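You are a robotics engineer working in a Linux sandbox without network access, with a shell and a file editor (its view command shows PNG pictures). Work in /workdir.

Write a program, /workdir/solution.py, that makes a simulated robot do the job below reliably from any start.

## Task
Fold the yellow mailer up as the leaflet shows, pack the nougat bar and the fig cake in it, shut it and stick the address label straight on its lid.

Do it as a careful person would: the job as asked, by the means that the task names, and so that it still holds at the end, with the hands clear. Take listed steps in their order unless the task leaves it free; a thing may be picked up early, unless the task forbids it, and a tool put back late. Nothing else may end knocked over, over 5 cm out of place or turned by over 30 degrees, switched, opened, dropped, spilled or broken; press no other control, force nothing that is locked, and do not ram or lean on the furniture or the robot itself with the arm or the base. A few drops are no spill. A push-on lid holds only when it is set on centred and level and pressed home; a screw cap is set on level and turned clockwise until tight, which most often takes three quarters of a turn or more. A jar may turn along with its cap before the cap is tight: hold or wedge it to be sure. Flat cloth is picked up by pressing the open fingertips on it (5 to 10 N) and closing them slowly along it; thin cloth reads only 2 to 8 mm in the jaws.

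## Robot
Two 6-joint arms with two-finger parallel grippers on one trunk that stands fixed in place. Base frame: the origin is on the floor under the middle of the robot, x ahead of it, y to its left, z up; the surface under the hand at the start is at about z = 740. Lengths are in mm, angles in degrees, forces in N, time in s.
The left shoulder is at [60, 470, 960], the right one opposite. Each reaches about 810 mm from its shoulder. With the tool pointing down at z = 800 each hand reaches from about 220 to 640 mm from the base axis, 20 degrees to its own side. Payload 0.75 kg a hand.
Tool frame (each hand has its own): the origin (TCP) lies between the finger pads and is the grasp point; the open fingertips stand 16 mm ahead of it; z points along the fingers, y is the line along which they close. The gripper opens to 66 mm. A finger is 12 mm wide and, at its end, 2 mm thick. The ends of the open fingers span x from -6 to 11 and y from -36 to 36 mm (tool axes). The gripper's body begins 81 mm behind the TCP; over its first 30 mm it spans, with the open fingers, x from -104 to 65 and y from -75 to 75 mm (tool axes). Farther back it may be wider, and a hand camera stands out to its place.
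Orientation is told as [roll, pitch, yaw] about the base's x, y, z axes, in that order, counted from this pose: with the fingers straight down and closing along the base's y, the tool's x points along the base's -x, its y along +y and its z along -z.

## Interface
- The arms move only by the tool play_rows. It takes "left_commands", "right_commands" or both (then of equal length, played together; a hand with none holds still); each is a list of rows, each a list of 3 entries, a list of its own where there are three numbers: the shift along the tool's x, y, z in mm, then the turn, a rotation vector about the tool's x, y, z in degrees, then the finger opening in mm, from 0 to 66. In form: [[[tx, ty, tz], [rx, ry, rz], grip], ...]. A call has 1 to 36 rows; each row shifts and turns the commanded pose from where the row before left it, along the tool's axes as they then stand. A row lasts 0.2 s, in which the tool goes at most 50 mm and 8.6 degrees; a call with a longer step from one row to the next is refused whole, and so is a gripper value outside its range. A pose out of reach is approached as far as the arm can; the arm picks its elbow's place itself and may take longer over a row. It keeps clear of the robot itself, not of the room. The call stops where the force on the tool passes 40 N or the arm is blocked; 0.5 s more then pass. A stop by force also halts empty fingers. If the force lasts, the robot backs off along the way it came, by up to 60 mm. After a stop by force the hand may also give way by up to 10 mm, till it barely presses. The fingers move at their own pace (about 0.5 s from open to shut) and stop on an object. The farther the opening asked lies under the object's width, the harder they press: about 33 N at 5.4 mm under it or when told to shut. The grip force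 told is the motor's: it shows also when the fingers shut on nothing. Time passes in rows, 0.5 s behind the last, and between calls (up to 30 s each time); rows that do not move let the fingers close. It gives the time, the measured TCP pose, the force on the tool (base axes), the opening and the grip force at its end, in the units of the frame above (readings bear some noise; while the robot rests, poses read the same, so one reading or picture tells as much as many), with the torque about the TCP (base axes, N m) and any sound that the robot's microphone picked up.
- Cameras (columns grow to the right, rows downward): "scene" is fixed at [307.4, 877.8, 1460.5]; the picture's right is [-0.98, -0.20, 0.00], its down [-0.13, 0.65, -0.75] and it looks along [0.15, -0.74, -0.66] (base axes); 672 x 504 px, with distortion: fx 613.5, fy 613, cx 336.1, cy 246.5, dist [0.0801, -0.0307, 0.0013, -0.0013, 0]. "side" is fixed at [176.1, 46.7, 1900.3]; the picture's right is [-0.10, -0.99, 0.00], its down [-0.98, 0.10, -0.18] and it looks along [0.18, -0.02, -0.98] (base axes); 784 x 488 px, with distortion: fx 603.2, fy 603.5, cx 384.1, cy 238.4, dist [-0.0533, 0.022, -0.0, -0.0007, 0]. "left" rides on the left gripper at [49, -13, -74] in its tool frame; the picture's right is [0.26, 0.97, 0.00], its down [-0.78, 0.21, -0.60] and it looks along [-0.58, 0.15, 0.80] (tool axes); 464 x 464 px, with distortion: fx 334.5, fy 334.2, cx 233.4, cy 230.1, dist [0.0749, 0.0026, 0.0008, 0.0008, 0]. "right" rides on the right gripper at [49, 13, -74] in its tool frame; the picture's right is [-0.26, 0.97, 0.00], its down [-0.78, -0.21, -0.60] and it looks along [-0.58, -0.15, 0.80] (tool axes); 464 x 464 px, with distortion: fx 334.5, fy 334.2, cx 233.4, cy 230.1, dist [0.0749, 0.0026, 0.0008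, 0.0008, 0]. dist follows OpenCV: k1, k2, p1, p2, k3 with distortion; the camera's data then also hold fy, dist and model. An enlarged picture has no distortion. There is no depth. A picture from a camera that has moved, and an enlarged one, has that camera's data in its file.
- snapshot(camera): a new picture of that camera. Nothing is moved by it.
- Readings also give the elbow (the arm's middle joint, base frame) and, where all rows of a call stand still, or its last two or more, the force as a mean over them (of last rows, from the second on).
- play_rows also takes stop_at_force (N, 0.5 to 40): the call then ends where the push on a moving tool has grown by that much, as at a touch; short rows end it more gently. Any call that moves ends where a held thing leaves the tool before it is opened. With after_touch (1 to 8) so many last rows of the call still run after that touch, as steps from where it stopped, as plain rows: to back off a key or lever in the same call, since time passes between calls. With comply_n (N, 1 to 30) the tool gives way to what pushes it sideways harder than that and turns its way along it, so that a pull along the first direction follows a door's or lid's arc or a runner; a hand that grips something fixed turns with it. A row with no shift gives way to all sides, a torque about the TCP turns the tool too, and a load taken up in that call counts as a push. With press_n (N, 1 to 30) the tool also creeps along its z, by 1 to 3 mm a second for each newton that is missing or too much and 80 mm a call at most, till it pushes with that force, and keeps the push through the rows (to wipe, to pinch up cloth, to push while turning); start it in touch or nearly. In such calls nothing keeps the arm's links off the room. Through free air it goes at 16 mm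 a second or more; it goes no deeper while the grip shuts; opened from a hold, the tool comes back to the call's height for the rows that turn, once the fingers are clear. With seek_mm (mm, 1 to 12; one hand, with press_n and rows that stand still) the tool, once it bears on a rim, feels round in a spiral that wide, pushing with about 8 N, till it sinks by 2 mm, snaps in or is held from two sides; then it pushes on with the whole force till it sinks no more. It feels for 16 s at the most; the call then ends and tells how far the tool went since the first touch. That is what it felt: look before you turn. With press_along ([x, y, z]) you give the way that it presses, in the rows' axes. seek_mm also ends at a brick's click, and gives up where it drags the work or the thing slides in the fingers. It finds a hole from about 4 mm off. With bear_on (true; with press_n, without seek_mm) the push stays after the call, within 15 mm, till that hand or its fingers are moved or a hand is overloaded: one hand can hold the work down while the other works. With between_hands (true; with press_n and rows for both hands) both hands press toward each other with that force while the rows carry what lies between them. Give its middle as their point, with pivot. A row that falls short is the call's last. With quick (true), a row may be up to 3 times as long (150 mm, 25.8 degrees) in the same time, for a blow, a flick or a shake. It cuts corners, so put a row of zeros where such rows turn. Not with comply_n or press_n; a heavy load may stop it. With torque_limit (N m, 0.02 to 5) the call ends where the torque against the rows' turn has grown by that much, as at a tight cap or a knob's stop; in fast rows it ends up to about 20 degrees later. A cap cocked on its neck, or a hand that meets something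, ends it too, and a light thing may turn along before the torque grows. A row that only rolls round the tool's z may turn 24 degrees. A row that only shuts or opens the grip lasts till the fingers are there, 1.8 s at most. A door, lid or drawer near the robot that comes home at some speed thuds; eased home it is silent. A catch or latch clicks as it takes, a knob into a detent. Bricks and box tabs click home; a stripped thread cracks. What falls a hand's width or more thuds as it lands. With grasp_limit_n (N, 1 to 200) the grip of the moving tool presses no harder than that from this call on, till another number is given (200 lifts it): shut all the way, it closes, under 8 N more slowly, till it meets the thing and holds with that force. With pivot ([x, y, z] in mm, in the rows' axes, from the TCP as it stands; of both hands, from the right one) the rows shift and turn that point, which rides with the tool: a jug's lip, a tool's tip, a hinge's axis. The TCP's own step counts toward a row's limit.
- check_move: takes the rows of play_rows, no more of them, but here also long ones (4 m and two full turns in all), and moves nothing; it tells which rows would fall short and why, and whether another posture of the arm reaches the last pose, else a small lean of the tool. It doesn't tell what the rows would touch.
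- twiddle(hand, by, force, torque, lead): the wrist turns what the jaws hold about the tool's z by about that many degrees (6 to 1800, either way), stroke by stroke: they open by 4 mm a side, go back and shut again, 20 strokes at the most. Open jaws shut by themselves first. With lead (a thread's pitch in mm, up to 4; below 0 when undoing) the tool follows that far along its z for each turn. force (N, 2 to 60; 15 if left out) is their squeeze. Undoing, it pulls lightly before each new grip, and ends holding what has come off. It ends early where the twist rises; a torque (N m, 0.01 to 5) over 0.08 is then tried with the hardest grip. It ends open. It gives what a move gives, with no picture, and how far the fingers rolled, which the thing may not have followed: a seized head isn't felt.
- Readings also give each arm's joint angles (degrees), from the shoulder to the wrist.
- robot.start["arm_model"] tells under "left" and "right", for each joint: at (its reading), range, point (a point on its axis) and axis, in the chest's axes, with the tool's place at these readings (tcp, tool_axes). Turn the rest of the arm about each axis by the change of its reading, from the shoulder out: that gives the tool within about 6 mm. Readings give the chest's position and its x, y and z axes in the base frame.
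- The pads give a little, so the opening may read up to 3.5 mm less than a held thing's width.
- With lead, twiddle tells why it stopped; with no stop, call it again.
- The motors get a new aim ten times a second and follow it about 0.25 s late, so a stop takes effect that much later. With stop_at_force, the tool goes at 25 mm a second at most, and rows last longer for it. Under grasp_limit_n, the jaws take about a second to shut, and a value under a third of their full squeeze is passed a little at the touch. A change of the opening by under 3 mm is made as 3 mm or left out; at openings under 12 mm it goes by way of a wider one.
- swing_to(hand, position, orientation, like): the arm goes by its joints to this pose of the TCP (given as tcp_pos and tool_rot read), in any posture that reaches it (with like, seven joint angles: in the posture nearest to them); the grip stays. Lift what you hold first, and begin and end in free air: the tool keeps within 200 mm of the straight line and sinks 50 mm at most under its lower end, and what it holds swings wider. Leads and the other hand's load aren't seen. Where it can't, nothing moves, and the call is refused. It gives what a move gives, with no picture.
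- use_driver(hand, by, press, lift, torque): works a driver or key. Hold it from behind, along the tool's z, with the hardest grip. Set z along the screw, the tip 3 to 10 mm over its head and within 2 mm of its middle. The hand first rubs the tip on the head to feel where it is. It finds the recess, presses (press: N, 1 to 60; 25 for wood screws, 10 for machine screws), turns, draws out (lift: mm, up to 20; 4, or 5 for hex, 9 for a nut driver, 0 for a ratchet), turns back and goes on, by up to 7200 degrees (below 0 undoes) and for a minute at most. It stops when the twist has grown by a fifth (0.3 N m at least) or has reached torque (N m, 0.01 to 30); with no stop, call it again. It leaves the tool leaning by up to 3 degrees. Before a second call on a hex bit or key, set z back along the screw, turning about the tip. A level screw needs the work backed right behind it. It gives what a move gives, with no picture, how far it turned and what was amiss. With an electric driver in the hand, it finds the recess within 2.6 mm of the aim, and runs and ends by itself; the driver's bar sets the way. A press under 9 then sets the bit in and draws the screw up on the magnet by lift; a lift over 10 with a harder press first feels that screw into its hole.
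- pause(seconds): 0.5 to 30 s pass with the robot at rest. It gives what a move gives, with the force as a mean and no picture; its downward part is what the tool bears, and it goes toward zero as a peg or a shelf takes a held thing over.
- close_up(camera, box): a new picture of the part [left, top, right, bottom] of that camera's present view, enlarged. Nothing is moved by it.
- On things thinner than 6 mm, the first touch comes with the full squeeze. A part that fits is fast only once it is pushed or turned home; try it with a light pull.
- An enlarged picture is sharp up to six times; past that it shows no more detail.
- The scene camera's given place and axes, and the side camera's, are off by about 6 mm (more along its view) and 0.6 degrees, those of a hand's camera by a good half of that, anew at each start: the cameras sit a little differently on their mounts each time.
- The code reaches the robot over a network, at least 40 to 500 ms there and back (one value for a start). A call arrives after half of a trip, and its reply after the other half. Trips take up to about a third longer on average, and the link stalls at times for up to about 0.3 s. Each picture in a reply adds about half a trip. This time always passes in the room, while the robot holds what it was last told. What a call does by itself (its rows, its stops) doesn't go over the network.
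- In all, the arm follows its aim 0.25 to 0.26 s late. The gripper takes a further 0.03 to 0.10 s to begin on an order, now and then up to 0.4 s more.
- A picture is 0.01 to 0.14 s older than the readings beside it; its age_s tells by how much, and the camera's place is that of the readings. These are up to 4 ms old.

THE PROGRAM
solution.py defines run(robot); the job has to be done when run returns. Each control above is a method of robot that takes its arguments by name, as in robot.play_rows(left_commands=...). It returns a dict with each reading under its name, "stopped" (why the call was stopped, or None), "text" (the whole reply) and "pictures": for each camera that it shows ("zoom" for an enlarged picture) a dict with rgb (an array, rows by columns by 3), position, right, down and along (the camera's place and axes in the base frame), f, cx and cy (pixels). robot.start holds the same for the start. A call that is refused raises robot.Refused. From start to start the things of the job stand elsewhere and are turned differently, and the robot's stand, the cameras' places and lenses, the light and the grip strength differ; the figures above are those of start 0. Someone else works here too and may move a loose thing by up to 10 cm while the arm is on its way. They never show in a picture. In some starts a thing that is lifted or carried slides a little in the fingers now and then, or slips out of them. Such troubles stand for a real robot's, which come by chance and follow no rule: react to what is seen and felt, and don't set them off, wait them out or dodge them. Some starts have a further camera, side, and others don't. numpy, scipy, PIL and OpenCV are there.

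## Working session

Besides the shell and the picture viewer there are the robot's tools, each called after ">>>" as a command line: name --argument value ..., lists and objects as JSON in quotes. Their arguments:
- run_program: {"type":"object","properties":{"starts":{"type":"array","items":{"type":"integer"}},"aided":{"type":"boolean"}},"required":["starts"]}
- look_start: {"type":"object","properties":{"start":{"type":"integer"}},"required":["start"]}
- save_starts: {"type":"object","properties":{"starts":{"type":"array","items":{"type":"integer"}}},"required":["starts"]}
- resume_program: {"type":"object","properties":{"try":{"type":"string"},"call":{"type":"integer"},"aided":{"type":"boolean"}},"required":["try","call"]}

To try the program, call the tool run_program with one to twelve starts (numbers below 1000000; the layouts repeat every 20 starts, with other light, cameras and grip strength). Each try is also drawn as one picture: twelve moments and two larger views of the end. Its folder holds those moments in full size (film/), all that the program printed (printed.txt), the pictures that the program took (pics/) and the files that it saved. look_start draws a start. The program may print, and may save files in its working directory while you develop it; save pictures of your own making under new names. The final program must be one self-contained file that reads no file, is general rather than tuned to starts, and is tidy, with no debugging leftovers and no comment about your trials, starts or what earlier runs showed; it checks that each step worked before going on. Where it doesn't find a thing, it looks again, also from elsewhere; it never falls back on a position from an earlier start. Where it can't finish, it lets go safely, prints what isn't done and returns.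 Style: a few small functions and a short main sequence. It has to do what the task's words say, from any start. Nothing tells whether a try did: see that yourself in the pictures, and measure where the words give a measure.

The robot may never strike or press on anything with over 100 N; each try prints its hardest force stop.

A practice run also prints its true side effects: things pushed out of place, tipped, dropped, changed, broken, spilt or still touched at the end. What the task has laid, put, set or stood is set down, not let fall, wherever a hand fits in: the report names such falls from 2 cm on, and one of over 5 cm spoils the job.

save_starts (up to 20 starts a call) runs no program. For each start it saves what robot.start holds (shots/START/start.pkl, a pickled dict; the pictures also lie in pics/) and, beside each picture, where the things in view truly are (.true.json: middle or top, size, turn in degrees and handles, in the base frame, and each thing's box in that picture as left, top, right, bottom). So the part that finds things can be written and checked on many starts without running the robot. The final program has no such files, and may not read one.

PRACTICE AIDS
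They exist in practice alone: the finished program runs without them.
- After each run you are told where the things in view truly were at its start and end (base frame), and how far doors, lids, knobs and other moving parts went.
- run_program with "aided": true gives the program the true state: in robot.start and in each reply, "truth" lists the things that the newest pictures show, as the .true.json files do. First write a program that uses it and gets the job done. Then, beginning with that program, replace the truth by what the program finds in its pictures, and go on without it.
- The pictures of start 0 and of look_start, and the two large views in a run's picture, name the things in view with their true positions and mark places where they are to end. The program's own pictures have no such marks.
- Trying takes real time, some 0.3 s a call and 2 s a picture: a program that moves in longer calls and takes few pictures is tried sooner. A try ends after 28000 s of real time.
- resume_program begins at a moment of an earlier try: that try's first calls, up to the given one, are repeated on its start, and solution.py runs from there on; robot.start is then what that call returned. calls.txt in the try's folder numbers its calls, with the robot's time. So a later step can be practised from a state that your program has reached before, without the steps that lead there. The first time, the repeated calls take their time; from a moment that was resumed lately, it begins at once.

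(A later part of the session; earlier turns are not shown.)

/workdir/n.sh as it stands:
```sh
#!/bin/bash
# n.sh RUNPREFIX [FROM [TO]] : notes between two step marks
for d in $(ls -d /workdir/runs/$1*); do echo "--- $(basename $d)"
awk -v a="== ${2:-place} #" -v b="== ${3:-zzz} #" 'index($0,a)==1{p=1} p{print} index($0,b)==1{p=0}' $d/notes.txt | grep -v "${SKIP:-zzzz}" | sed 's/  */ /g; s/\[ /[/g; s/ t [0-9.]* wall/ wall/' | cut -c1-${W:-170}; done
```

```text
truly, at the start (base frame, mm): yellow mailer middle [256.0, 45.0, 741.0], turned -116.0 degrees; nougat bar middle [355.0, 379.0, 748.0], turned 10.0 degrees; yellow mailer inside top [260.0, 44.0, 743.0], turned -116.0 degrees; fig cake middle [438.0, 526.0, 749.0], turned -45.0 degrees; address label middle [293.0, -313.0, 816.0], turned -82.0 degrees; yellow mailer back wall middle [336.0, 7.0, 741.0], turned to -0.0 degrees (shut 90.0, open 0.0); yellow mailer right back ear middle [282.0, -102.0, 741.0], turned to 0.0 degrees (shut 90.0, open 0.0); yellow mailer right outer wall middle [201.0, -70.0, 741.0], turned to -0.0 degrees (shut 90.0, open 0.0); yellow mailer lid middle [414.0, -31.0, 741.0], turned to -0.0 degrees (shut 90.0, open 0.0); yellow mailer left inner wall middle [340.0, 219.0, 741.0], turned to 0.0 degrees (shut 90.0, open 0.0); yellow mailer right wall top middle [187.0, -100.0, 741.0], turned to 0.0 degrees (shut 90.0, open 0.0); yellow mailer right lid wing middle [368.0, -129.0, 741.0], turned to 0.0 degrees (shut 90.0, open 0.0); yellow mailer front wall middle [177.0, 84.0, 741.0], turned to 0.0 degrees (shut 90.0, open 0.0); yellow mailer left back ear middle [387.0, 117.0, 741.0], turned to 0.0 degrees (shut 90.0, open 0.0); yellow mailer left wall top middle [326.0, 190.0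, 741.0], turned to 0.0 degrees (shut 90.0, open 0.0); yellow mailer right inner wall middle [173.0, -129.0, 741.0], turned to 0.0 degrees (shut 90.0, open 0.0)
truly, at the end (base frame, mm): yellow mailer middle [393.0, 97.0, 741.0], turned -90.0 degrees; nougat bar middle [370.0, 101.0, 751.0], turned 90.0 degrees; yellow mailer inside top [397.0, 97.0, 743.0], turned -90.0 degrees; fig cake middle [419.0, 100.0, 752.0], turned 90.0 degrees; address label middle [395.0, 96.0, 800.0], turned -91.0 degrees; label feeder middle [351.0, -305.0, 777.0], turned -82.0 degrees; yellow mailer left wall top middle [393.0, 193.0, 801.0], turned to 87.1 degrees (shut 90.0, open 0.0); yellow mailer left front ear middle [359.0, 192.0, 770.0], turned to 89.5 degrees (shut 90.0, open 0.0); yellow mailer left outer wall middle [393.0, 196.0, 771.0], turned to 89.5 degrees (shut 90.0, open 0.0); yellow mailer left lid wing middle [393.0, 183.0, 776.0], turned to 92.9 degrees (shut 90.0, open 0.0); yellow mailer left inner wall middle [393.0, 189.0, 772.0], turned to 92.2 degrees (shut 90.0, open 0.0); yellow mailer left back ear middle [425.0, 193.0, 769.0], turned to 89.5 degrees (shut 90.0, open 0.0); yellow mailer front wall middle [334.0, 97.0, 771.0], turned to 89.3 degrees (shut 90.0, open 0.0); yellow mailer tuck flap middle [337.0, 97.0, 770.0], turned to 88.3 degrees (shut 90.0, open 0.0); yellow mailer lid middle [394.0, 97.0, 798.0], turned to 91.3 degrees (shut 90.0, open 0.0); yellow mailer back wall middle [451.0, 98.0, 771.0], turned to 91.0 degrees (shut 90.0, open 0.0)
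truly, parts that move: yellow mailer back wall turns from 90 (shut) to 0 (open) degrees: -0 at the start, -0 to 106 on the way, 91 at the end; yellow mailer right back ear turns from 90 (shut) to 0 (open) degrees: 0 at the start, 0 to 158.2 on the way, 89.5 at the end; yellow mailer right outer wall turns from 90 (shut) to 0 (open) degrees: -0 at the start, -0 to 90.4 on the way, 89.6 at the end; yellow mailer lid turns from 90 (shut) to 0 (open) degrees: -0 at the start, -3 to 91.5 on the way, 91.3 at the end; yellow mailer left inner wall turns from 90 (shut) to 0 (open) degrees: 0 at the start, 0 to 110.1 on the way, 92.2 at the end; yellow mailer right wall top turns from 90 (shut) to 0 (open) degrees: 0 at the start, 0 to 100 on the way, 94.1 at the end; yellow mailer right lid wing turns from 90 (shut) to 0 (open) degrees: 0 at the start, -1.5 to 172 on the way, 92.3 at the end; yellow mailer front wall turns from 90 (shut) to 0 (open) degrees: 0 at the start, 0 to 139.7 on the way, 89.3 at the end
front: the edge of the front wall slipped off the finger
front: stopped in row 5 (right hand): the force on the tool passed its limit at 40 N (the readings are from after the stop); the commanded pose is now the measured one

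start 141: the program ran to its end; ended at 742 s after 434 calls; force stops 5, the hardest at 40 N; side effects: none; picture: runs/080_start141/film.png
truly, at the start (base frame, mm): yellow mailer middle [514.0, -8.0, 741.0], turned 88.0 degrees; nougat bar middle [523.0, 313.0, 748.0], turned -134.0 degrees; yellow mailer inside top [510.0, -8.0, 743.0], turned 88.0 degrees; fig cake middle [381.0, 317.0, 749.0], turned 62.0 degrees; address label middle [394.0, -290.0, 816.0], turned -103.0 degrees; yellow mailer left lid wing middle [335.0, -112.0, 741.0], turned to 0.0 degrees (shut 90.0, open 0.0); yellow mailer lid middle [339.0, -3.0, 741.0], turned to -0.0 degrees (shut 90.0, open 0.0); yellow mailer right lid wing middle [340.0, 105.0, 741.0], turned to 0.0 degrees (shut 90.0, open 0.0); yellow mailer right back ear middle [430.0, 115.0, 741.0], turned to 0.0 degrees (shut 90.0, open 0.0); yellow mailer left back ear middle [424.0, -127.0, 741.0], turned to 0.0 degrees (shut 90.0, open 0.0); yellow mailer back wall middle [425.0, -6.0, 741.0], turned to -0.0 degrees (shut 90.0, open 0.0); yellow mailer tuck flap middle [255.0, -1.0, 741.0], turned to -0.0 degrees (shut 90.0, open 0.0); yellow mailer right inner wall middle [519.0, 185.0, 741.0], turned to 0.0 degrees (shut 90.0, open 0.0); yellow mailer right wall top middle [518.0, 153.0, 741.0], turned to 0.0 degrees (shut 90.0, open 0.0); yellow mailer right outer wall middle [517.0, 120.0, 741.0], turned to -0.0 degrees (shut 90.0, open 0.0); yellow mailer left outer wall middle [511.0, -136.0, 741.0], turned to -0.0 degrees (shut 90.0, open 0.0)
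truly, at the end (base frame, mm): yellow mailer middle [457.0, -17.0, 799.0], turned -108.0 degrees; nougat bar middle [518.0, 319.0, 748.0], turned -141.0 degrees; yellow mailer inside top [461.0, -19.0, 797.0], turned -108.0 degrees; fig cake middle [381.0, 317.0, 749.0], turned 62.0 degrees; address label middle [394.0, -290.0, 816.0], turned -103.0 degrees; yellow mailer right inner wall middle [401.0, -197.0, 843.0], turned to 2.3 degrees (shut 90.0, open 0.0); label feeder middle [451.0, -303.0, 777.0], turned -103.0 degrees; yellow mailer right wall top middle [409.0, -167.0, 834.0], turned to 2.4 degrees (shut 90.0, open 0.0); yellow mailer right front ear middle [391.0, -106.0, 886.0], turned to -1.1 degrees (shut 90.0, open 0.0); yellow mailer right outer wall middle [418.0, -136.0, 826.0], turned to 2.1 degrees (shut 90.0, open 0.0); yellow mailer right back ear middle [487.0, -160.0, 788.0], turned to -1.3 degrees (shut 90.0, open 0.0); yellow mailer left front ear middle [480.0, 83.0, 831.0], turned to 93.3 degrees (shut 90.0, open 0.0)
truly, parts that move: yellow mailer left lid wing turns from 90 (shut) to 0 (open) degrees: 0 at the start, 0 to 0.1 on the way, 0.1 at the end; yellow mailer lid turns from 90 (shut) to 0 (open) degrees: -0 at the start, -0.2 to 1 on the way, -0.1 at the end; yellow mailer right lid wing turns from 90 (shut) to 0 (open) degrees: 0 at the start, -0.9 to 2.9 on the way, 1.2 at the end; yellow mailer right back ear turns from 90 (shut) to 0 (open) degrees: 0 at the start, -1.6 to 1.4 on the way, -1.3 at the end; yellow mailer left back ear turns from 90 (shut) to 0 (open) degrees: 0 at the start, 0 to 145 on the way, 77.6 at the end; yellow mailer back wall turns from 90 (shut) to 0 (open) degrees: -0 at the start, -0 to 106.9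 on the way, 54 at the end; yellow mailer tuck flap turns from 90 (shut) to 0 (open) degrees: -0 at the start, -0 to 0.1 on the way, 0 at the end; yellow mailer right inner wall turns from 90 (shut) to 0 (open) degrees: 0 at the start, 0 to 2.3 on the way, 2.3 at the end
left side: the finger missed the front wall
left tabs: the tabs of the left wall do not click
left tabs: stopped in row 5 (left hand): the force on the tool passed its limit at 40 N (the readings are from after the stop); the commanded pose is now the measured one
left tabs: stopped in row 22 (left hand): the force on the tool passed its limit at 40 N (the readings are from after the stop); the commanded pose is now the measured one
left tabs: stopped in row 18 (left hand): the force on the tool passed its limit at 40 N (the readings are from after the stop); the commanded pose is now the measured one
left tabs: stopped in row 18 (left hand): the force on the tool passed its limit at 40 N (the readings are from after the stop); the commanded pose is now the measured one
left tabs: stopped in row 18 (left hand): the force on the tool passed its limit at 40 N (the readings are from after the stop); the commanded pose is now the measured one

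start 142: the program ran to its end; ended at 962 s after 598 calls; force stops 1, the hardest at 40 N; side effects: none; picture: runs/080_start142/film.png
truly, at the start (base frame, mm): yellow mailer middle [498.0, 13.0, 741.0], turned 91.0 degrees; nougat bar middle [408.0, 324.0, 748.0], turned 156.0 degrees; yellow mailer inside top [494.0, 13.0, 743.0], turned 91.0 degrees; fig cake middle [525.0, 443.0, 749.0], turned 117.0 degrees; address label middle [421.0, -281.0, 816.0], turned -109.0 degrees; yellow mailer left lid wing middle [324.0, -99.0, 741.0], turned to 0.0 degrees (shut 90.0, open 0.0); yellow mailer left back ear middle [414.0, -110.0, 741.0], turned to 0.0 degrees (shut 90.0, open 0.0); yellow mailer lid middle [322.0, 9.0, 741.0], turned to -0.0 degrees (shut 90.0, open 0.0); yellow mailer back wall middle [409.0, 11.0, 741.0], turned to -0.0 degrees (shut 90.0, open 0.0); yellow mailer tuck flap middle [239.0, 7.0, 741.0], turned to -0.0 degrees (shut 90.0, open 0.0); yellow mailer left outer wall middle [501.0, -115.0, 741.0], turned to -0.0 degrees (shut 90.0, open 0.0); yellow mailer left wall top middle [502.0, -147.0, 741.0], turned to 0.0 degrees (shut 90.0, open 0.0); yellow mailer left inner wall middle [503.0, -180.0, 741.0], turned to 0.0 degrees (shut 90.0, open 0.0); label feeder middle [476.0, -300.0, 777.0], turned -109.0 degrees; yellow mailer right lid wing middle [319.0, 118.0, 741.0], turned to 0.0 degrees (shut 90.0, open 0.0); yellow mailer right back ear middle [408.0, 132.0, 741.0], turned to 0.0 degrees (shut 90.0, open 0.0)
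truly, at the end (base frame, mm): yellow mailer middle [402.0, 95.0, 741.0], turned -90.0 degrees; nougat bar middle [380.0, 97.0, 751.0], turned -90.0 degrees; yellow mailer inside top [406.0, 95.0, 743.0], turned -90.0 degrees; fig cake middle [432.0, 93.0, 752.0], turned -90.0 degrees; address label middle [400.0, 91.0, 800.0], turned -89.0 degrees; yellow mailer left wall top middle [402.0, 190.0, 800.0], turned to 92.9 degrees (shut 90.0, open 0.0); yellow mailer left front ear middle [369.0, 190.0, 770.0], turned to 89.5 degrees (shut 90.0, open 0.0); yellow mailer left outer wall middle [402.0, 193.0, 771.0], turned to 89.5 degrees (shut 90.0, open 0.0); yellow mailer left lid wing middle [402.0, 180.0, 776.0], turned to 93.6 degrees (shut 90.0, open 0.0); yellow mailer left inner wall middle [402.0, 186.0, 771.0], turned to 86.4 degrees (shut 90.0, open 0.0); yellow mailer left back ear middle [434.0, 190.0, 769.0], turned to 89.5 degrees (shut 90.0, open 0.0); yellow mailer front wall middle [342.0, 95.0, 771.0], turned to 89.3 degrees (shut 90.0, open 0.0); yellow mailer tuck flap middle [345.0, 95.0, 770.0], turned to 88.2 degrees (shut 90.0, open 0.0); yellow mailer lid middle [402.0, 95.0, 798.0], turned to 91.4 degrees (shut 90.0, open 0.0); label feeder middle [477.0, -303.0, 777.0], turned -110.0 degrees; yellow mailer back wall middle [460.0, 95.0, 771.0], turned to 90.9 degrees (shut 90.0, open 0.0)
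truly, parts that move: yellow mailer left lid wing turns from 90 (shut) to 0 (open) degrees: 0 at the start, 0 to 172 on the way, 93.6 at the end; yellow mailer left back ear turns from 90 (shut) to 0 (open) degrees: 0 at the start, 0 to 147.5 on the way, 89.5 at the end; yellow mailer lid turns from 90 (shut) to 0 (open) degrees: -0 at the start, -3.2 to 91.5 on the way, 91.4 at the end; yellow mailer back wall turns from 90 (shut) to 0 (open) degrees: -0 at the start, -0.1 to 107.1 on the way, 90.9 at the end; yellow mailer tuck flap turns from 90 (shut) to 0 (open) degrees: -0 at the start, -0 to 119.5 on the way, 88.2 at the end; yellow mailer left outer wall turns from 90 (shut) to 0 (open) degrees: -0 at the start, -0 to 90.4 on the way, 89.5 at the end; yellow mailer left wall top turns from 90 (shut) to 0 (open) degrees: 0 at the start, 0 to 98.4 on the way, 92.9 at the end; yellow mailer left inner wall turns from 90 (shut) to 0 (open) degrees: 0 at the start, 0 to 111.7 on the way, 86.4 at the end
place: stopped in row 19 (left hand): the force on the tool passed its limit at 40 N (the readings are from after the stop); the commanded pose is now the measured one

start 143: the program ran to its end; ended at 903 s after 552 calls; force stops 2, the hardest at 40 N; side effects: none; picture: runs/080_start143/film.png
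truly, at the start (base frame, mm): yellow mailer middle [233.0, 138.0, 741.0], turned -81.0 degrees; nougat bar middle [449.0, 485.0, 748.0], turned -53.0 degrees; yellow mailer inside top [237.0, 139.0, 743.0], turned -81.0 degrees; fig cake middle [238.0, 419.0, 749.0], turned -154.0 degrees; address label middle [465.0, -336.0, 816.0], turned -73.0 degrees; yellow mailer right outer wall middle [253.0, 12.0, 741.0], turned to -0.0 degrees (shut 90.0, open 0.0); yellow mailer right wall top middle [259.0, -21.0, 741.0], turned to 0.0 degrees (shut 90.0, open 0.0); yellow mailer right back ear middle [338.0, 32.0, 741.0], turned to 0.0 degrees (shut 90.0, open 0.0); yellow mailer right inner wall middle [264.0, -53.0, 741.0], turned to 0.0 degrees (shut 90.0, open 0.0); yellow mailer right front ear middle [166.0, 4.0, 741.0], turned to -0.0 degrees (shut 90.0, open 0.0); yellow mailer right lid wing middle [425.0, 59.0, 741.0], turned to 0.0 degrees (shut 90.0, open 0.0); yellow mailer back wall middle [320.0, 152.0, 741.0], turned to -0.0 degrees (shut 90.0, open 0.0); yellow mailer lid middle [406.0, 166.0, 741.0], turned to -0.0 degrees (shut 90.0, open 0.0); yellow mailer left inner wall middle [202.0, 329.0, 741.0], turned to 0.0 degrees (shut 90.0, open 0.0); yellow mailer left back ear middle [299.0, 271.0, 741.0], turned to 0.0 degrees (shut 90.0, open 0.0); yellow mailer left lid wing middle [389.0, 274.0, 741.0], turned to 0.0 degrees (shut 90.0, open 0.0)
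truly, at the end (base frame, mm): yellow mailer middle [394.0, 90.0, 741.0], turned -90.0 degrees; nougat bar middle [449.0, 485.0, 748.0], turned -53.0 degrees; yellow mailer inside top [398.0, 90.0, 743.0], turned -90.0 degrees; fig cake middle [238.0, 419.0, 749.0], turned -154.0 degrees; address label middle [465.0, -336.0, 816.0], turned -73.0 degrees; label feeder middle [521.0, -319.0, 777.0], turned -73.0 degrees; yellow mailer left lid wing middle [433.0, 176.0, 859.0], turned to 93.3 degrees (shut 90.0, open 0.0); yellow mailer left wall top middle [395.0, 185.0, 800.0], turned to 92.5 degrees (shut 90.0, open 0.0); yellow mailer left outer wall middle [395.0, 189.0, 771.0], turned to 89.5 degrees (shut 90.0, open 0.0); yellow mailer left inner wall middle [395.0, 182.0, 771.0], turned to 86.8 degrees (shut 90.0, open 0.0); yellow mailer left back ear middle [428.0, 185.0, 770.0], turned to 89.5 degrees (shut 90.0, open 0.0); yellow mailer tuck flap middle [455.0, 90.0, 941.0], turned to 0.0 degrees (shut 90.0, open 0.0); yellow mailer front wall middle [335.0, 91.0, 771.0], turned to 89.5 degrees (shut 90.0, open 0.0); yellow mailer lid middle [454.0, 90.0, 858.0], turned to 0.0 degrees (shut 90.0, open 0.0)
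truly, parts that move: yellow mailer right outer wall turns from 90 (shut) to 0 (open) degrees: -0 at the start, -0 to 90.5 on the way, 89.5 at the end; yellow mailer right wall top turns from 90 (shut) to 0 (open) degrees: 0 at the start, -0.1 to 100.3 on the way, 85.4 at the end; yellow mailer right back ear turns from 90 (shut) to 0 (open) degrees: 0 at the start, -0.4 to 159.2 on the way, 89.5 at the end; yellow mailer right inner wall turns from 90 (shut) to 0 (open) degrees: 0 at the start, 0 to 109.4 on the way, 93.8 at the end; yellow mailer right front ear turns from 90 (shut) to 0 (open) degrees: -0 at the start, -5.2 to 160 on the way, 89.5 at the end; yellow mailer right lid wing turns from 90 (shut) to 0 (open) degrees: 0 at the start, -0.3 to 172 on the way, 91.8 at the end; yellow mailer back wall turns from 90 (shut) to 0 (open) degrees: -0 at the start, -0 to 106.6 on the way, 89.6 at the end; yellow mailer lid turns from 90 (shut) to 0 (open) degrees: -0 at the start, -3.6 to 1.2 on the way, 0 at the end
front: the edge of the front wall slipped off the finger
front: stopped in row 5 (right hand): the force on the tool passed its limit at 40 N (the readings are from after the stop); the commanded pose is now the measured one
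centre: stopped in row 3 (right hand): the force on the tool passed its limit at 40 N (the readings are from after the stop); the commanded pose is now the measured one
cake: an arm fell short of its aim
cake: an arm fell short of its aim
cake: an arm fell short of its aim
cake: an arm fell short of its aim
cake: an arm fell short of its aim
cake: an arm fell short of its aim

start 145: the program ran to its end; ended at 956 s after 624 calls; force stops 0; side effects: none; picture: runs/080_start145/film.png
truly, at the start (base frame, mm): yellow mailer middle [340.0, -4.0, 741.0], turned -116.0 degrees; nougat bar middle [457.0, 350.0, 748.0], turned -177.0 degrees; yellow mailer inside top [344.0, -5.0, 743.0], turned -116.0 degrees; fig cake middle [298.0, 340.0, 749.0], turned 9.0 degrees; address label middle [510.0, -318.0, 816.0], turned -110.0 degrees; yellow mailer right outer wall middle [283.0, -118.0, 741.0], turned to -0.0 degrees (shut 90.0, open 0.0); yellow mailer right back ear middle [364.0, -151.0, 741.0], turned to 0.0 degrees (shut 90.0, open 0.0); yellow mailer right wall top middle [269.0, -148.0, 741.0], turned to 0.0 degrees (shut 90.0, open 0.0); yellow mailer back wall middle [420.0, -43.0, 741.0], turned to -0.0 degrees (shut 90.0, open 0.0); yellow mailer left inner wall middle [426.0, 169.0, 741.0], turned to 0.0 degrees (shut 90.0, open 0.0); yellow mailer left wall top middle [412.0, 140.0, 741.0], turned to 0.0 degrees (shut 90.0, open 0.0); yellow mailer left front ear middle [316.0, 144.0, 741.0], turned to -0.0 degrees (shut 90.0, open 0.0); yellow mailer right inner wall middle [254.0, -177.0, 741.0], turned to 0.0 degrees (shut 90.0, open 0.0); yellow mailer left outer wall middle [397.0, 111.0, 741.0], turned to -0.0 degrees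 (shut 90.0, open 0.0); yellow mailer right front ear middle [208.0, -73.0, 741.0], turned to -0.0 degrees (shut 90.0, open 0.0); yellow mailer right lid wing middle [450.0, -180.0, 741.0], turned to 0.0 degrees (shut 90.0, open 0.0)
truly, at the end (base frame, mm): yellow mailer middle [399.0, 82.0, 741.0], turned -94.0 degrees; nougat bar middle [377.0, 82.0, 751.0], turned -93.0 degrees; yellow mailer inside top [403.0, 82.0, 743.0], turned -94.0 degrees; fig cake middle [430.0, 83.0, 752.0], turned 87.0 degrees; address label middle [399.0, 83.0, 800.0], turned -93.0 degrees; yellow mailer left wall top middle [405.0, 177.0, 800.0], turned to 92.4 degrees (shut 90.0, open 0.0); yellow mailer left outer wall middle [406.0, 180.0, 771.0], turned to 89.5 degrees (shut 90.0, open 0.0); yellow mailer left back ear middle [438.0, 175.0, 769.0], turned to 89.5 degrees (shut 90.0, open 0.0); yellow mailer left lid wing middle [405.0, 169.0, 776.0], turned to 89.7 degrees (shut 90.0, open 0.0); yellow mailer left inner wall middle [405.0, 173.0, 771.0], turned to 86.9 degrees (shut 90.0, open 0.0); yellow mailer left front ear middle [372.0, 179.0, 770.0], turned to 89.5 degrees (shut 90.0, open 0.0); leaflet middle [748.0, 308.0, 873.0], turned -91.0 degrees; yellow mailer lid middle [400.0, 82.0, 798.0], turned to 91.4 degrees (shut 90.0, open 0.0); label feeder middle [564.0, -337.0, 777.0], turned -110.0 degrees; yellow mailer back wall middle [458.0, 78.0, 771.0], turned to 91.0 degrees (shut 90.0, open 0.0); yellow mailer tuck flap middle [343.0, 85.0, 770.0], turned to 88.2 degrees (shut 90.0, open 0.0)
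truly, parts that move: yellow mailer right outer wall turns from 90 (shut) to 0 (open) degrees: -0 at the start, -0 to 90.4 on the way, 89.6 at the end; yellow mailer right back ear turns from 90 (shut) to 0 (open) degrees: 0 at the start, 0 to 158.6 on the way, 89.5 at the end; yellow mailer right wall top turns from 90 (shut) to 0 (open) degrees: 0 at the start, 0 to 99.9 on the way, 94.8 at the end; yellow mailer back wall turns from 90 (shut) to 0 (open) degrees: -0 at the start, -0 to 106.2 on the way, 91 at the end; yellow mailer left inner wall turns from 90 (shut) to 0 (open) degrees: 0 at the start, 0 to 110.8 on the way, 86.9 at the end; yellow mailer left wall top turns from 90 (shut) to 0 (open) degrees: 0 at the start, -0.1 to 98.6 on the way, 92.4 at the end; yellow mailer left front ear turns from 90 (shut) to 0 (open) degrees: -0 at the start, -8.1 to 142.1 on the way, 89.5 at the end; yellow mailer right inner wall turns from 90 (shut) to 0 (open) degrees: 0 at the start, 0 to 109.5 on the way, 84.5 at the end
shut: the tuck flap went down outside the front wall

start 146: the program ran to its end; ended at 974 s after 652 calls; force stops 2, the hardest at 50 N; side effects: none; picture: runs/080_start146/film.png
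truly, at the start (base frame, mm): yellow mailer middle [293.0, 1.0, 741.0], turned -102.0 degrees; nougat bar middle [381.0, 505.0, 748.0], turned 155.0 degrees; yellow mailer inside top [297.0, 0.0, 743.0], turned -102.0 degrees; fig cake middle [288.0, 340.0, 749.0], turned 135.0 degrees; address label middle [347.0, -286.0, 816.0], turned -77.0 degrees; yellow mailer back wall middle [380.0, -18.0, 741.0], turned to -0.0 degrees (shut 90.0, open 0.0); yellow mailer right back ear middle [353.0, -136.0, 741.0], turned to 0.0 degrees (shut 90.0, open 0.0); yellow mailer right outer wall middle [266.0, -124.0, 741.0], turned to -0.0 degrees (shut 90.0, open 0.0); yellow mailer lid middle [465.0, -36.0, 741.0], turned to -0.0 degrees (shut 90.0, open 0.0); yellow mailer right lid wing middle [443.0, -143.0, 741.0], turned to 0.0 degrees (shut 90.0, open 0.0); yellow mailer right wall top middle [259.0, -156.0, 741.0], turned to 0.0 degrees (shut 90.0, open 0.0); yellow mailer right inner wall middle [253.0, -188.0, 741.0], turned to 0.0 degrees (shut 90.0, open 0.0); yellow mailer front wall middle [207.0, 20.0, 741.0], turned to 0.0 degrees (shut 90.0, open 0.0); yellow mailer right front ear middle [183.0, -99.0, 741.0], turned to -0.0 degrees (shut 90.0, open 0.0); label feeder middle [403.0, -274.0, 777.0], turned -77.0 degrees; yellow mailer left back ear middle [404.0, 101.0, 741.0], turned to 0.0 degrees (shut 90.0, open 0.0)
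truly, at the end (base frame, mm): yellow mailer middle [399.0, 86.0, 741.0], turned -89.0 degrees; nougat bar middle [375.0, 85.0, 751.0], turned -90.0 degrees; yellow mailer inside top [403.0, 86.0, 743.0], turned -89.0 degrees; fig cake middle [426.0, 88.0, 752.0], turned -90.0 degrees; address label middle [400.0, 86.0, 800.0], turned -88.0 degrees; label feeder middle [403.0, -274.0, 777.0], turned -77.0 degrees; yellow mailer left wall top middle [398.0, 182.0, 800.0], turned to 92.6 degrees (shut 90.0, open 0.0); yellow mailer left front ear middle [365.0, 181.0, 770.0], turned to 89.5 degrees (shut 90.0, open 0.0); yellow mailer left outer wall middle [398.0, 185.0, 771.0], turned to 89.5 degrees (shut 90.0, open 0.0); yellow mailer left inner wall middle [399.0, 178.0, 771.0], turned to 86.7 degrees (shut 90.0, open 0.0); yellow mailer left lid wing middle [399.0, 172.0, 776.0], turned to 93.6 degrees (shut 90.0, open 0.0); yellow mailer left back ear middle [431.0, 182.0, 769.0], turned to 89.5 degrees (shut 90.0, open 0.0); yellow mailer right wall top middle [400.0, -9.0, 800.0], turned to 94.6 degrees (shut 90.0, open 0.0); yellow mailer right front ear middle [367.0, -9.0, 770.0], turned to 89.5 degrees (shut 90.0, open 0.0); yellow mailer right outer wall middle [400.0, -12.0, 771.0], turned to 89.6 degrees (shut 90.0, open 0.0); yellow mailer right inner wall middle [400.0, -5.0, 771.0], turned to 84.7 degrees (shut 90.0, open 0.0)
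truly, parts that move: yellow mailer back wall turns from 90 (shut) to 0 (open) degrees: -0 at the start, -0 to 104.3 on the way, 90.8 at the end; yellow mailer right back ear turns from 90 (shut) to 0 (open) degrees: 0 at the start, 0 to 164.3 on the way, 89.5 at the end; yellow mailer right outer wall turns from 90 (shut) to 0 (open) degrees: -0 at the start, -0 to 90.4 on the way, 89.6 at the end; yellow mailer lid turns from 90 (shut) to 0 (open) degrees: -0 at the start, -6.4 to 91.5 on the way, 91.5 at the end; yellow mailer right lid wing turns from 90 (shut) to 0 (open) degrees: 0 at the start, -3.2 to 172 on the way, 91.5 at the end; yellow mailer right wall top turns from 90 (shut) to 0 (open) degrees: 0 at the start, 0 to 99.9 on the way, 94.6 at the end; yellow mailer right inner wall turns from 90 (shut) to 0 (open) degrees: 0 at the start, 0 to 110.1 on the way, 84.7 at the end; yellow mailer front wall turns from 90 (shut) to 0 (open) degrees: 0 at the start, -0.1 to 141.6 on the way, 89.4 at the end
left side: stopped in row 6 (left hand): the force on the tool passed its limit at 50 N (the readings are from after the stop); the commanded pose is now the measured one
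shut: stopped in row 1 (left hand): the force on the tool passed its limit at 40 N (the readings are from after the stop); the commanded pose is now the measured one

start 149: the program ran to its end; ended at 1001 s after 649 calls; force stops 1, the hardest at 60 N; side effects: none; picture: runs/080_start149/film.png
truly, at the start (base frame, mm): yellow mailer middle [331.0, -2.0, 741.0], turned 172.0 degrees; nougat bar middle [267.0, 380.0, 748.0], turned -151.0 degrees; yellow mailer inside top [331.0, -6.0, 743.0], turned 172.0 degrees; fig cake middle [432.0, 287.0, 749.0], turned 11.0 degrees; address label middle [391.0, -366.0, 816.0], turned -63.0 degrees; yellow mailer back wall middle [319.0, -90.0, 741.0], turned to -0.0 degrees (shut 90.0, open 0.0); yellow mailer lid middle [307.0, -176.0, 741.0], turned to -0.0 degrees (shut 90.0, open 0.0); yellow mailer left back ear middle [439.0, -105.0, 741.0], turned to 0.0 degrees (shut 90.0, open 0.0); yellow mailer left lid wing middle [414.0, -192.0, 741.0], turned to 0.0 degrees (shut 90.0, open 0.0); yellow mailer front wall middle [344.0, 85.0, 741.0], turned to 0.0 degrees (shut 90.0, open 0.0); yellow mailer left outer wall middle [458.0, -20.0, 741.0], turned to -0.0 degrees (shut 90.0, open 0.0); yellow mailer right back ear middle [199.0, -71.0, 741.0], turned to 0.0 degrees (shut 90.0, open 0.0); yellow mailer right lid wing middle [199.0, -162.0, 741.0], turned to 0.0 degrees (shut 90.0, open 0.0); yellow mailer left wall top middle [491.0, -25.0, 741.0], turned to 0.0 degrees (shut 90.0, open 0.0); yellow mailer left front ear middle [464.0, 67.0, 741.0], turned to -0.0 degrees (shut 90.0, open 0.0); yellow mailer tuck flap middle [295.0, -258.0, 741.0], turned to -0.0 degrees (shut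 90.0, open 0.0)
truly, at the end (base frame, mm): yellow mailer middle [416.0, 103.0, 741.0], turned -98.0 degrees; nougat bar middle [389.0, 85.0, 751.0], turned -98.0 degrees; yellow mailer inside top [420.0, 102.0, 743.0], turned -98.0 degrees; fig cake middle [440.0, 60.0, 752.0], turned 82.0 degrees; address label middle [391.0, -366.0, 816.0], turned -63.0 degrees; yellow mailer left lid wing middle [458.0, 187.0, 856.0], turned to 84.0 degrees (shut 90.0, open 0.0); label feeder middle [443.0, -340.0, 777.0], turned -63.0 degrees; yellow mailer left wall top middle [430.0, 197.0, 800.0], turned to 91.8 degrees (shut 90.0, open 0.0); leaflet middle [705.0, 325.0, 873.0], turned -92.0 degrees; yellow mailer left outer wall middle [430.0, 201.0, 771.0], turned to 89.5 degrees (shut 90.0, open 0.0); yellow mailer left front ear middle [397.0, 202.0, 770.0], turned to 89.5 degrees (shut 90.0, open 0.0); yellow mailer left inner wall middle [429.0, 193.0, 771.0], turned to 87.5 degrees (shut 90.0, open 0.0); yellow mailer left back ear middle [462.0, 192.0, 769.0], turned to 89.5 degrees (shut 90.0, open 0.0); yellow mailer tuck flap middle [442.0, 99.0, 933.0], turned to 36.7 degrees (shut 90.0, open 0.0); yellow mailer lid middle [467.0, 96.0, 858.0], turned to 6.5 degrees (shut 90.0, open 0.0); yellow mailer front wall middle [357.0, 112.0, 771.0], turned to 89.4 degrees (shut 90.0, open 0.0)
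truly, parts that move: yellow mailer back wall turns from 90 (shut) to 0 (open) degrees: -0 at the start, -0 to 106.8 on the way, 90.6 at the end; yellow mailer lid turns from 90 (shut) to 0 (open) degrees: -0 at the start, -4.2 to 21.7 on the way, 6.5 at the end; yellow mailer left back ear turns from 90 (shut) to 0 (open) degrees: 0 at the start, -0.1 to 145.3 on the way, 89.5 at the end; yellow mailer left lid wing turns from 90 (shut) to 0 (open) degrees: 0 at the start, 0 to 172 on the way, 84 at the end; yellow mailer front wall turns from 90 (shut) to 0 (open) degrees: 0 at the start, 0 to 140.4 on the way, 89.4 at the end; yellow mailer left outer wall turns from 90 (shut) to 0 (open) degrees: -0 at the start, -0 to 90.5 on the way, 89.5 at the end; yellow mailer right back ear turns from 90 (shut) to 0 (open) degrees: 0 at the start, -0.1 to 161.5 on the way, 89.5 at the end; yellow mailer right lid wing turns from 90 (shut) to 0 (open) degrees: 0 at the start, -1.3 to 172 on the way, 92.3 at the end
front: the edge of the front wall slipped off the finger
front: stopped in row 5 (right hand): the force on the tool passed its limit at 60 N (the readings are from after the stop); the commanded pose is now the measured one
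shut: the tuck flap does not stay folded
shut: the right hand slipped off the side wall
shut: the right hand slipped off the side wall
shut: the right hand slipped off the side wall
shut: the right hand slipped off the side wall
shut: the right hand slipped off the side wall
```

```bash
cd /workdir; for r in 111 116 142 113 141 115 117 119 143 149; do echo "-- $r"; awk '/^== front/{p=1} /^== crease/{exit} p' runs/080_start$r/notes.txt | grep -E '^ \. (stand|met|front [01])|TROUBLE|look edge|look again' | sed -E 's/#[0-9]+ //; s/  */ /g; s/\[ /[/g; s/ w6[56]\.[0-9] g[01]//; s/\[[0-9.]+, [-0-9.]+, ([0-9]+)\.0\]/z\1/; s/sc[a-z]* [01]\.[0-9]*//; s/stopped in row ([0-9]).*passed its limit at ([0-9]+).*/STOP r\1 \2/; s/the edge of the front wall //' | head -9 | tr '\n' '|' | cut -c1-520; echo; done
```

```text
-- 111
look edge  [390 21 -1 -109] e[2 -2 -1] | . stand L e[1 -1 3] w30.2 g1 R e[-1 0 -1] | . met L e[1 -1 3] w30.2 g1 R e[6 -2 -1] | . front 0 L e[7 -3 4] w31.8 g6 R e[1 -1 -2] 0.0 z742| . front 13 back=3 L e[6 -2 -1] w31.6 g5 R e[1 -1 -2] 2.9 z749| . front 13 back=2 L e[4 1 -2] w31.9 g6 R e[1 -1 -2] 2.0 z747|

-- 116
look edge  [392 38 0 -105] e[-4 0 0] | . stand L e[2 2 0] w30.4 g2 R e[-1 -1 1] | . met L e[2 2 0] w30.4 g1 R e[3 -1 1] | . front 0 L e[8 2 1] w32.4 g8 R e[-3 1 0] 0.0 z742| . front 13 back=3 L e[7 3 -5] w31.6 g6 R e[-3 1 0] 2.6 z748| . front 13 front=2 L e[5 5 -6] w32.0 g7 R e[-3 1 0] 1.2 z746|

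-- 142
look edge  [405 20 0 -107] e[-1 -1 0] | . stand L e[4 -1 2] w30.0 g1 R e[-1 0 0] | . met L e[4 -1 2] w29.8 g0 R e[4 -2 1] | . front 0 L e[6 -1 2] w31.9 g6 R e[-1 0 0] 0.0 z742| . front 13 back=3 L e[6 0 -1] w31.7 g5 R e[-1 0 0] 3.1 z750| . front 13 front=2 back=2 L e[4 2 -1] w31.7 g5 R e[-1 0 0] 2.2 z749|

-- 113
look edge  [394 25 0 -104] e[1 1 0] | . stand L e[3 2 2] w30.3 g2 R e[0 1 0] | . met L e[2 2 2] w30.2 g1 R e[1 -1 0] | . front 0 L e[9 2 3] w32.0 g7 R e[-4 0 0] 0.2 z742| . front 13 back=2 L e[8 3 -3] w31.5 g5 R e[-4 0 0] 2.4 z748| . front 13 front=2 L e[5 5 -5] w31.7 g6 R e[-4 0 0] 1.0 z745|

-- 141
look edge  [400 19 0 -103] e[3 0 0] | . stand L e[1 -2 2] w30.0 g0 R e[0 0 1] | . met L e[1 -2 2] w29.7 g0 R e[3 1 1] | . front 0 L e[6 -2 2] w31.7 g6 R e[-3 2 1] 0.0 z742| . front 13 back=3 L e[5 -1 -2] w31.7 g5 R e[-2 2 1] 3.1 z750| . front 13 front=2 back=2 L e[3 2 -4] w32.0 g6 R e[-2 3 1] 1.6 z747|

-- 115
look edge  [392 46 0 -109] e[2 5 0] | . stand L e[0 1 3] w30.5 g2 R e[0 -2 1] | . met L e[0 1 3] w30.7 g2 R e[2 -1 1] | . front 0 L e[7 0 5] w32.2 g8 R e[-4 0 0] 0.0 z742| . front 13 L e[7 2 -5] w31.4 g5 R e[-4 0 0] 1.3 z745| . front 13 L e[21 3 4] w30.0 g0 R e[-4 1 0] 0.0 z742|TROUBLE slipped off the finger |look again  [362 22 0 -107] e[3 6 0] |TROUBLE STOP r5 40|

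-- 117
look edge  [392 23 0 -98] e[-1 -1 0] | . stand L e[0 3 0] w30.2 g1 R e[-2 1 1] | . met L e[0 3 1] w30.2 g0 R e[0 1 2] | . front 0 L e[12 3 3] w31.6 g6 R e[-4 4 1] 0.5 z743| . front 13 back=2 L e[11 3 -4] w31.1 g4 R e[-4 4 1] 2.2 z748| . front 13 L e[20 6 3] w30.0 g0 R e[-4 4 1] 0.0 z742|TROUBLE slipped off the finger |look again  [374 6 0 -96] e[-1 -1 0] |TROUBLE STOP r4 46|

-- 119
look edge  [392 20 0 -101] e[1 -4 0] | . stand L e[1 1 1] w30.1 g0 R e[-1 1 1] | . met L e[1 1 1] w30.1 g0 R e[2 0 2] | . front 0 L e[8 0 2] w32.9 g7 R e[-2 1 1] 0.1 z742| . front 13 back=2 L e[7 1 -5] w32.5 g6 R e[-2 1 1] 2.2 z747| . front 13 L e[20 4 4] w30.1 g0 R e[-3 1 1] -0.0 z742|TROUBLE slipped off the finger |look again  [363 -2 0 -100] e[1 -5 0] |TROUBLE STOP r5 40|

-- 143
look edge  [394 17 0 -100] e[0 0 0] | . stand L e[2 1 4] w30.3 g1 R e[1 1 0] | . met L e[2 1 4] w30.0 g0 R e[3 -1 1] | . front 0 L e[5 -1 4] w33.0 g8 R e[-2 -1 1] 0.0 z742| . front 13 L e[4 1 -7] w32.2 g6 R e[-2 -1 1] 0.7 z743| . front 13 L e[19 3 1] w30.0 g0 R e[-2 0 1] 0.1 z742|TROUBLE slipped off the finger |look again  [360 -7 0 -100] e[0 0 0] |TROUBLE STOP r5 40|

-- 149
look edge  [408 12 0 -108] e[-4 -2 -1] | . stand L e[0 0 4] w29.9 g0 R e[0 2 3] | . met L e[0 0 4] w29.9 g0 R e[3 -1 4] | . front 0 L e[8 0 5] w32.0 g7 R e[-3 0 3] 0.2 z742| . front 13 back=3 L e[7 0 0] w30.9 g4 R e[-3 0 3] 2.8 z749| . front 13 L e[22 2 8] w29.9 g0 R e[-3 0 3] 0.0 z742|TROUBLE slipped off the finger |look again  [374 -16 0 -106] e[-4 -3 0] |TROUBLE STOP r5 60|
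```

```bash
cd /workdir && SKIP='view|route' W=140 ./n.sh 080_start115 front | sed -E 's/ w6[56]\.[0-9] g[01]//; s/stopped in row ([0-9]).*passed its limit at ([0-9]+).*/STOP r\1 \2/' | tail -n +9 | head -52; grep -h -A2 "^spots" runs/080_start1{11,13,42}/notes.txt | grep -E "down|dragged|spots" | cut -c1-110 | sed 's/  */ /g' | head -24
```

```text
 . front 13 #67 L e[21 3 4] w30.0 g0 R e[-4 1 0] 0.0 [307.0, 69.0, 742.0]
TROUBLE the edge of the front wall slipped off the finger #67 
look again #78 scleri 0.92 [362 22 0 -107] e[3 6 0] 
plan [409.3 7.6 -107.2] [445. 20. -110.] 5
spots ((-190, 0), (65, 90)) [445. 20. -110.]
TEXT []
TROUBLE STOP r5 40
look again #92 scleri 0.94 [371 32 0 -107] e[2 5 0] 
plan [418.9 17.6 -107.1] [445. 20. -110.] 4
spots ((-190, 0), (60, 175)) [445. 20. -110.]
 . down #95 L e[1 -1 3] w0.0 g26 R e[-1 0 1] w0.0 g26 
 . dragged #96 L e[-2 1 0] w0.0 g26 R e[-6 4 0] w0.0 g26 
look dragged #98 sc 0.91 [389 37 0 -108] e[2 6 0] 
plan [436.9 20.9 -108.2] [445. 20. -110.] 2
look edge #103 scleri 0.95 [389 36 0 -108] e[2 5 0] 
 . stand #109 L e[6 -1 4] w30.1 g0 R e[0 1 0] 
 . met #110 L e[6 -1 4] w30.1 g0 R e[3 -1 1] 
 . front 0 #111 L e[7 -2 4] w32.3 g7 R e[-2 -1 0] 0.1 [304.0, 58.0, 742.0]
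 . front 13 #112 back=4 L e[7 -1 3] w31.8 g6 R e[-2 -1 0] 4.1 [304.0, 58.0, 752.0]
 . front 13 #113 back=3 L e[4 2 1] w32.2 g8 R e[-2 -1 0] 3.3 [304.0, 58.0, 750.0]
 . front 26 #114 front=30 back=3 L e[11 1 7] w30.6 g2 R e[-1 1 1] 3.0 [309.0, 57.0, 763.0]
 . front 72 #115 front=76 L e[6 -1 8] w30.6 g2 R e[-2 1 2] -0.0 [325.0, 53.0, 770.0]
look pushed #117 scle 0.94 [390 37 0 -109] e[2 5 0] front=68(76)
 . front 72 #118 front=86 L e[8 -3 16] w5.2 g13 R e[-5 3 2] -0.0 [332.0, 52.0, 771.0]
 . pinched front #119 front=85 L e[8 -3 16] w4.6 g33 R e[-5 3 1] 
TROUBLE the left hand missed the front panel #119 front=85
look again #130 scleri 0.88 [377 8 0 -107] e[2 7 0] front=46
plan [424.8 -6.9 -106.9] [445. 20. -110.] 4
spots ((-190, 0), (120, -85)) [445. 20. -110.]
TEXT []
TROUBLE STOP r4 46
look again #144 scleri 0.92 [375 5 0 -106] e[3 6 1] front=13
plan [422.6 -9.1 -106.5] [445. 20. -110.] 4
spots ((-190, 0), (120, -85)) [445. 20. -110.]
 . down #147 L e[2 -1 4] w0.0 g26 R e[0 0 2] w0.0 g25 
 . dragged #148 L e[-2 1 0] w0.0 g26 R e[-3 -3 0] w0.0 g26 
look dragged #151 scri 0.92 [396 33 0 -111] e[2 6 0] front=13
plan [442.3 14.8 -110.8] [445. 20. -110.] 2
look edge #156 scleri 0.94 [395 33 0 -111] e[1 6 0] front=13
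 . stand #162 L e[6 -1 4] w30.2 g1 R e[0 -3 0] 
 . met #163 L e[5 -1 4] w30.0 g0 R e[5 -5 0] 
 . front 0 #164 front=2 L e[7 -2 4] w32.2 g8 R e[0 -5 0] -0.0 [311.0, 57.0, 742.0]
 . front 13 #165 front=35 L e[17 -1 12] w30.4 g2 R e[0 -5 0] 0.1 [316.0, 55.0, 759.0]
TROUBLE the edge of the front wall slipped off the finger #165 front=35
look again #176 scleri 0.91 [367 12 0 -110] e[3 6 0] front=24
plan [413.7 -4.9 -109.6] [445. 20. -110.] 4
spots ((-190, 0), (70, 0)) [445. 20. -110.]
TEXT []
TROUBLE STOP r4 40
GAVE UP
spots ((-190, 0), (120, 85)) [ 445. 10. -110.]
 . down #53 L e[ 0 -3 3] w0.0 g24 R e[1 2 0] w0.0 g26 
 . dragged #54 L e[-4 -3 0] w0.0 g24 R e[-4 1 -1] w0.0 g26 
spots ((-120, -85), (120, 85)) [ 425. 0. -120.]
 . down #53 L e[ 0 -2 3] w0.0 g25 R e[1 2 1] w0.0 g26 
 . dragged #55 L e[1 3 0] w0.0 g25 R e[-7 3 0] w0.0 g26 
spots ((-190, 0), (120, 85)) [ 445. 10. -100.]
 . down #63 L e[5 3 3] w0.0 g25 R e[-3 1 1] w0.0 g26 
 . dragged #64 L e[4 3 0] w0.0 g25 R e[-5 3 0] w0.0 g26 
spots ((190, 0), (-65, 90)) [445. 10. 140.]
 . down #49 L e[ 4 -2 3] w0.0 g26 R e[1 4 1] w0.0 g26 
 . dragged #51 L e[ 4 4 -3] w0.0 g26 R e[-8 5 0] w0.0 g26 
spots ((190, 0), (45, 256)) [465. 30. 160.]
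 . down #59 L e[3 0 3] w0.0 g25 R e[-2 1 1] w0.0 g26 
 . dragged #60 L e[ 7 2 -1] w0.0 g25 R e[-6 1 1] w0.0 g26 
spots ((120, -85), (65, 90)) [465. 30. 200.]
 . down #68 L e[1 0 3] w0.0 g26 R e[1 5 1] w0.0 g26 
 . dragged #70 L e[ 7 8 -3] w0.0 g26 R e[-5 2 1] w0.0 g26 
spots ((120, -85), (120, 85)) [ 445. 10. -130.]
 . down #78 L e[-1 1 2] w0.0 g25 R e[-1 0 1] w0.0 g26 
spots ((-120, -85), (120, 85)) [ 445. 10. -130.]
 . down #94 L e[3 3 2] w0.0 g26 R e[1 2 1] w0.0 g26 
 . dragged #96 L e[3 3 1] w0.0 g26 R e[-2 2 1] w0.0 g25 
spots ((-120, -85), (190, 0)) [ 445. 10. -100.]
```

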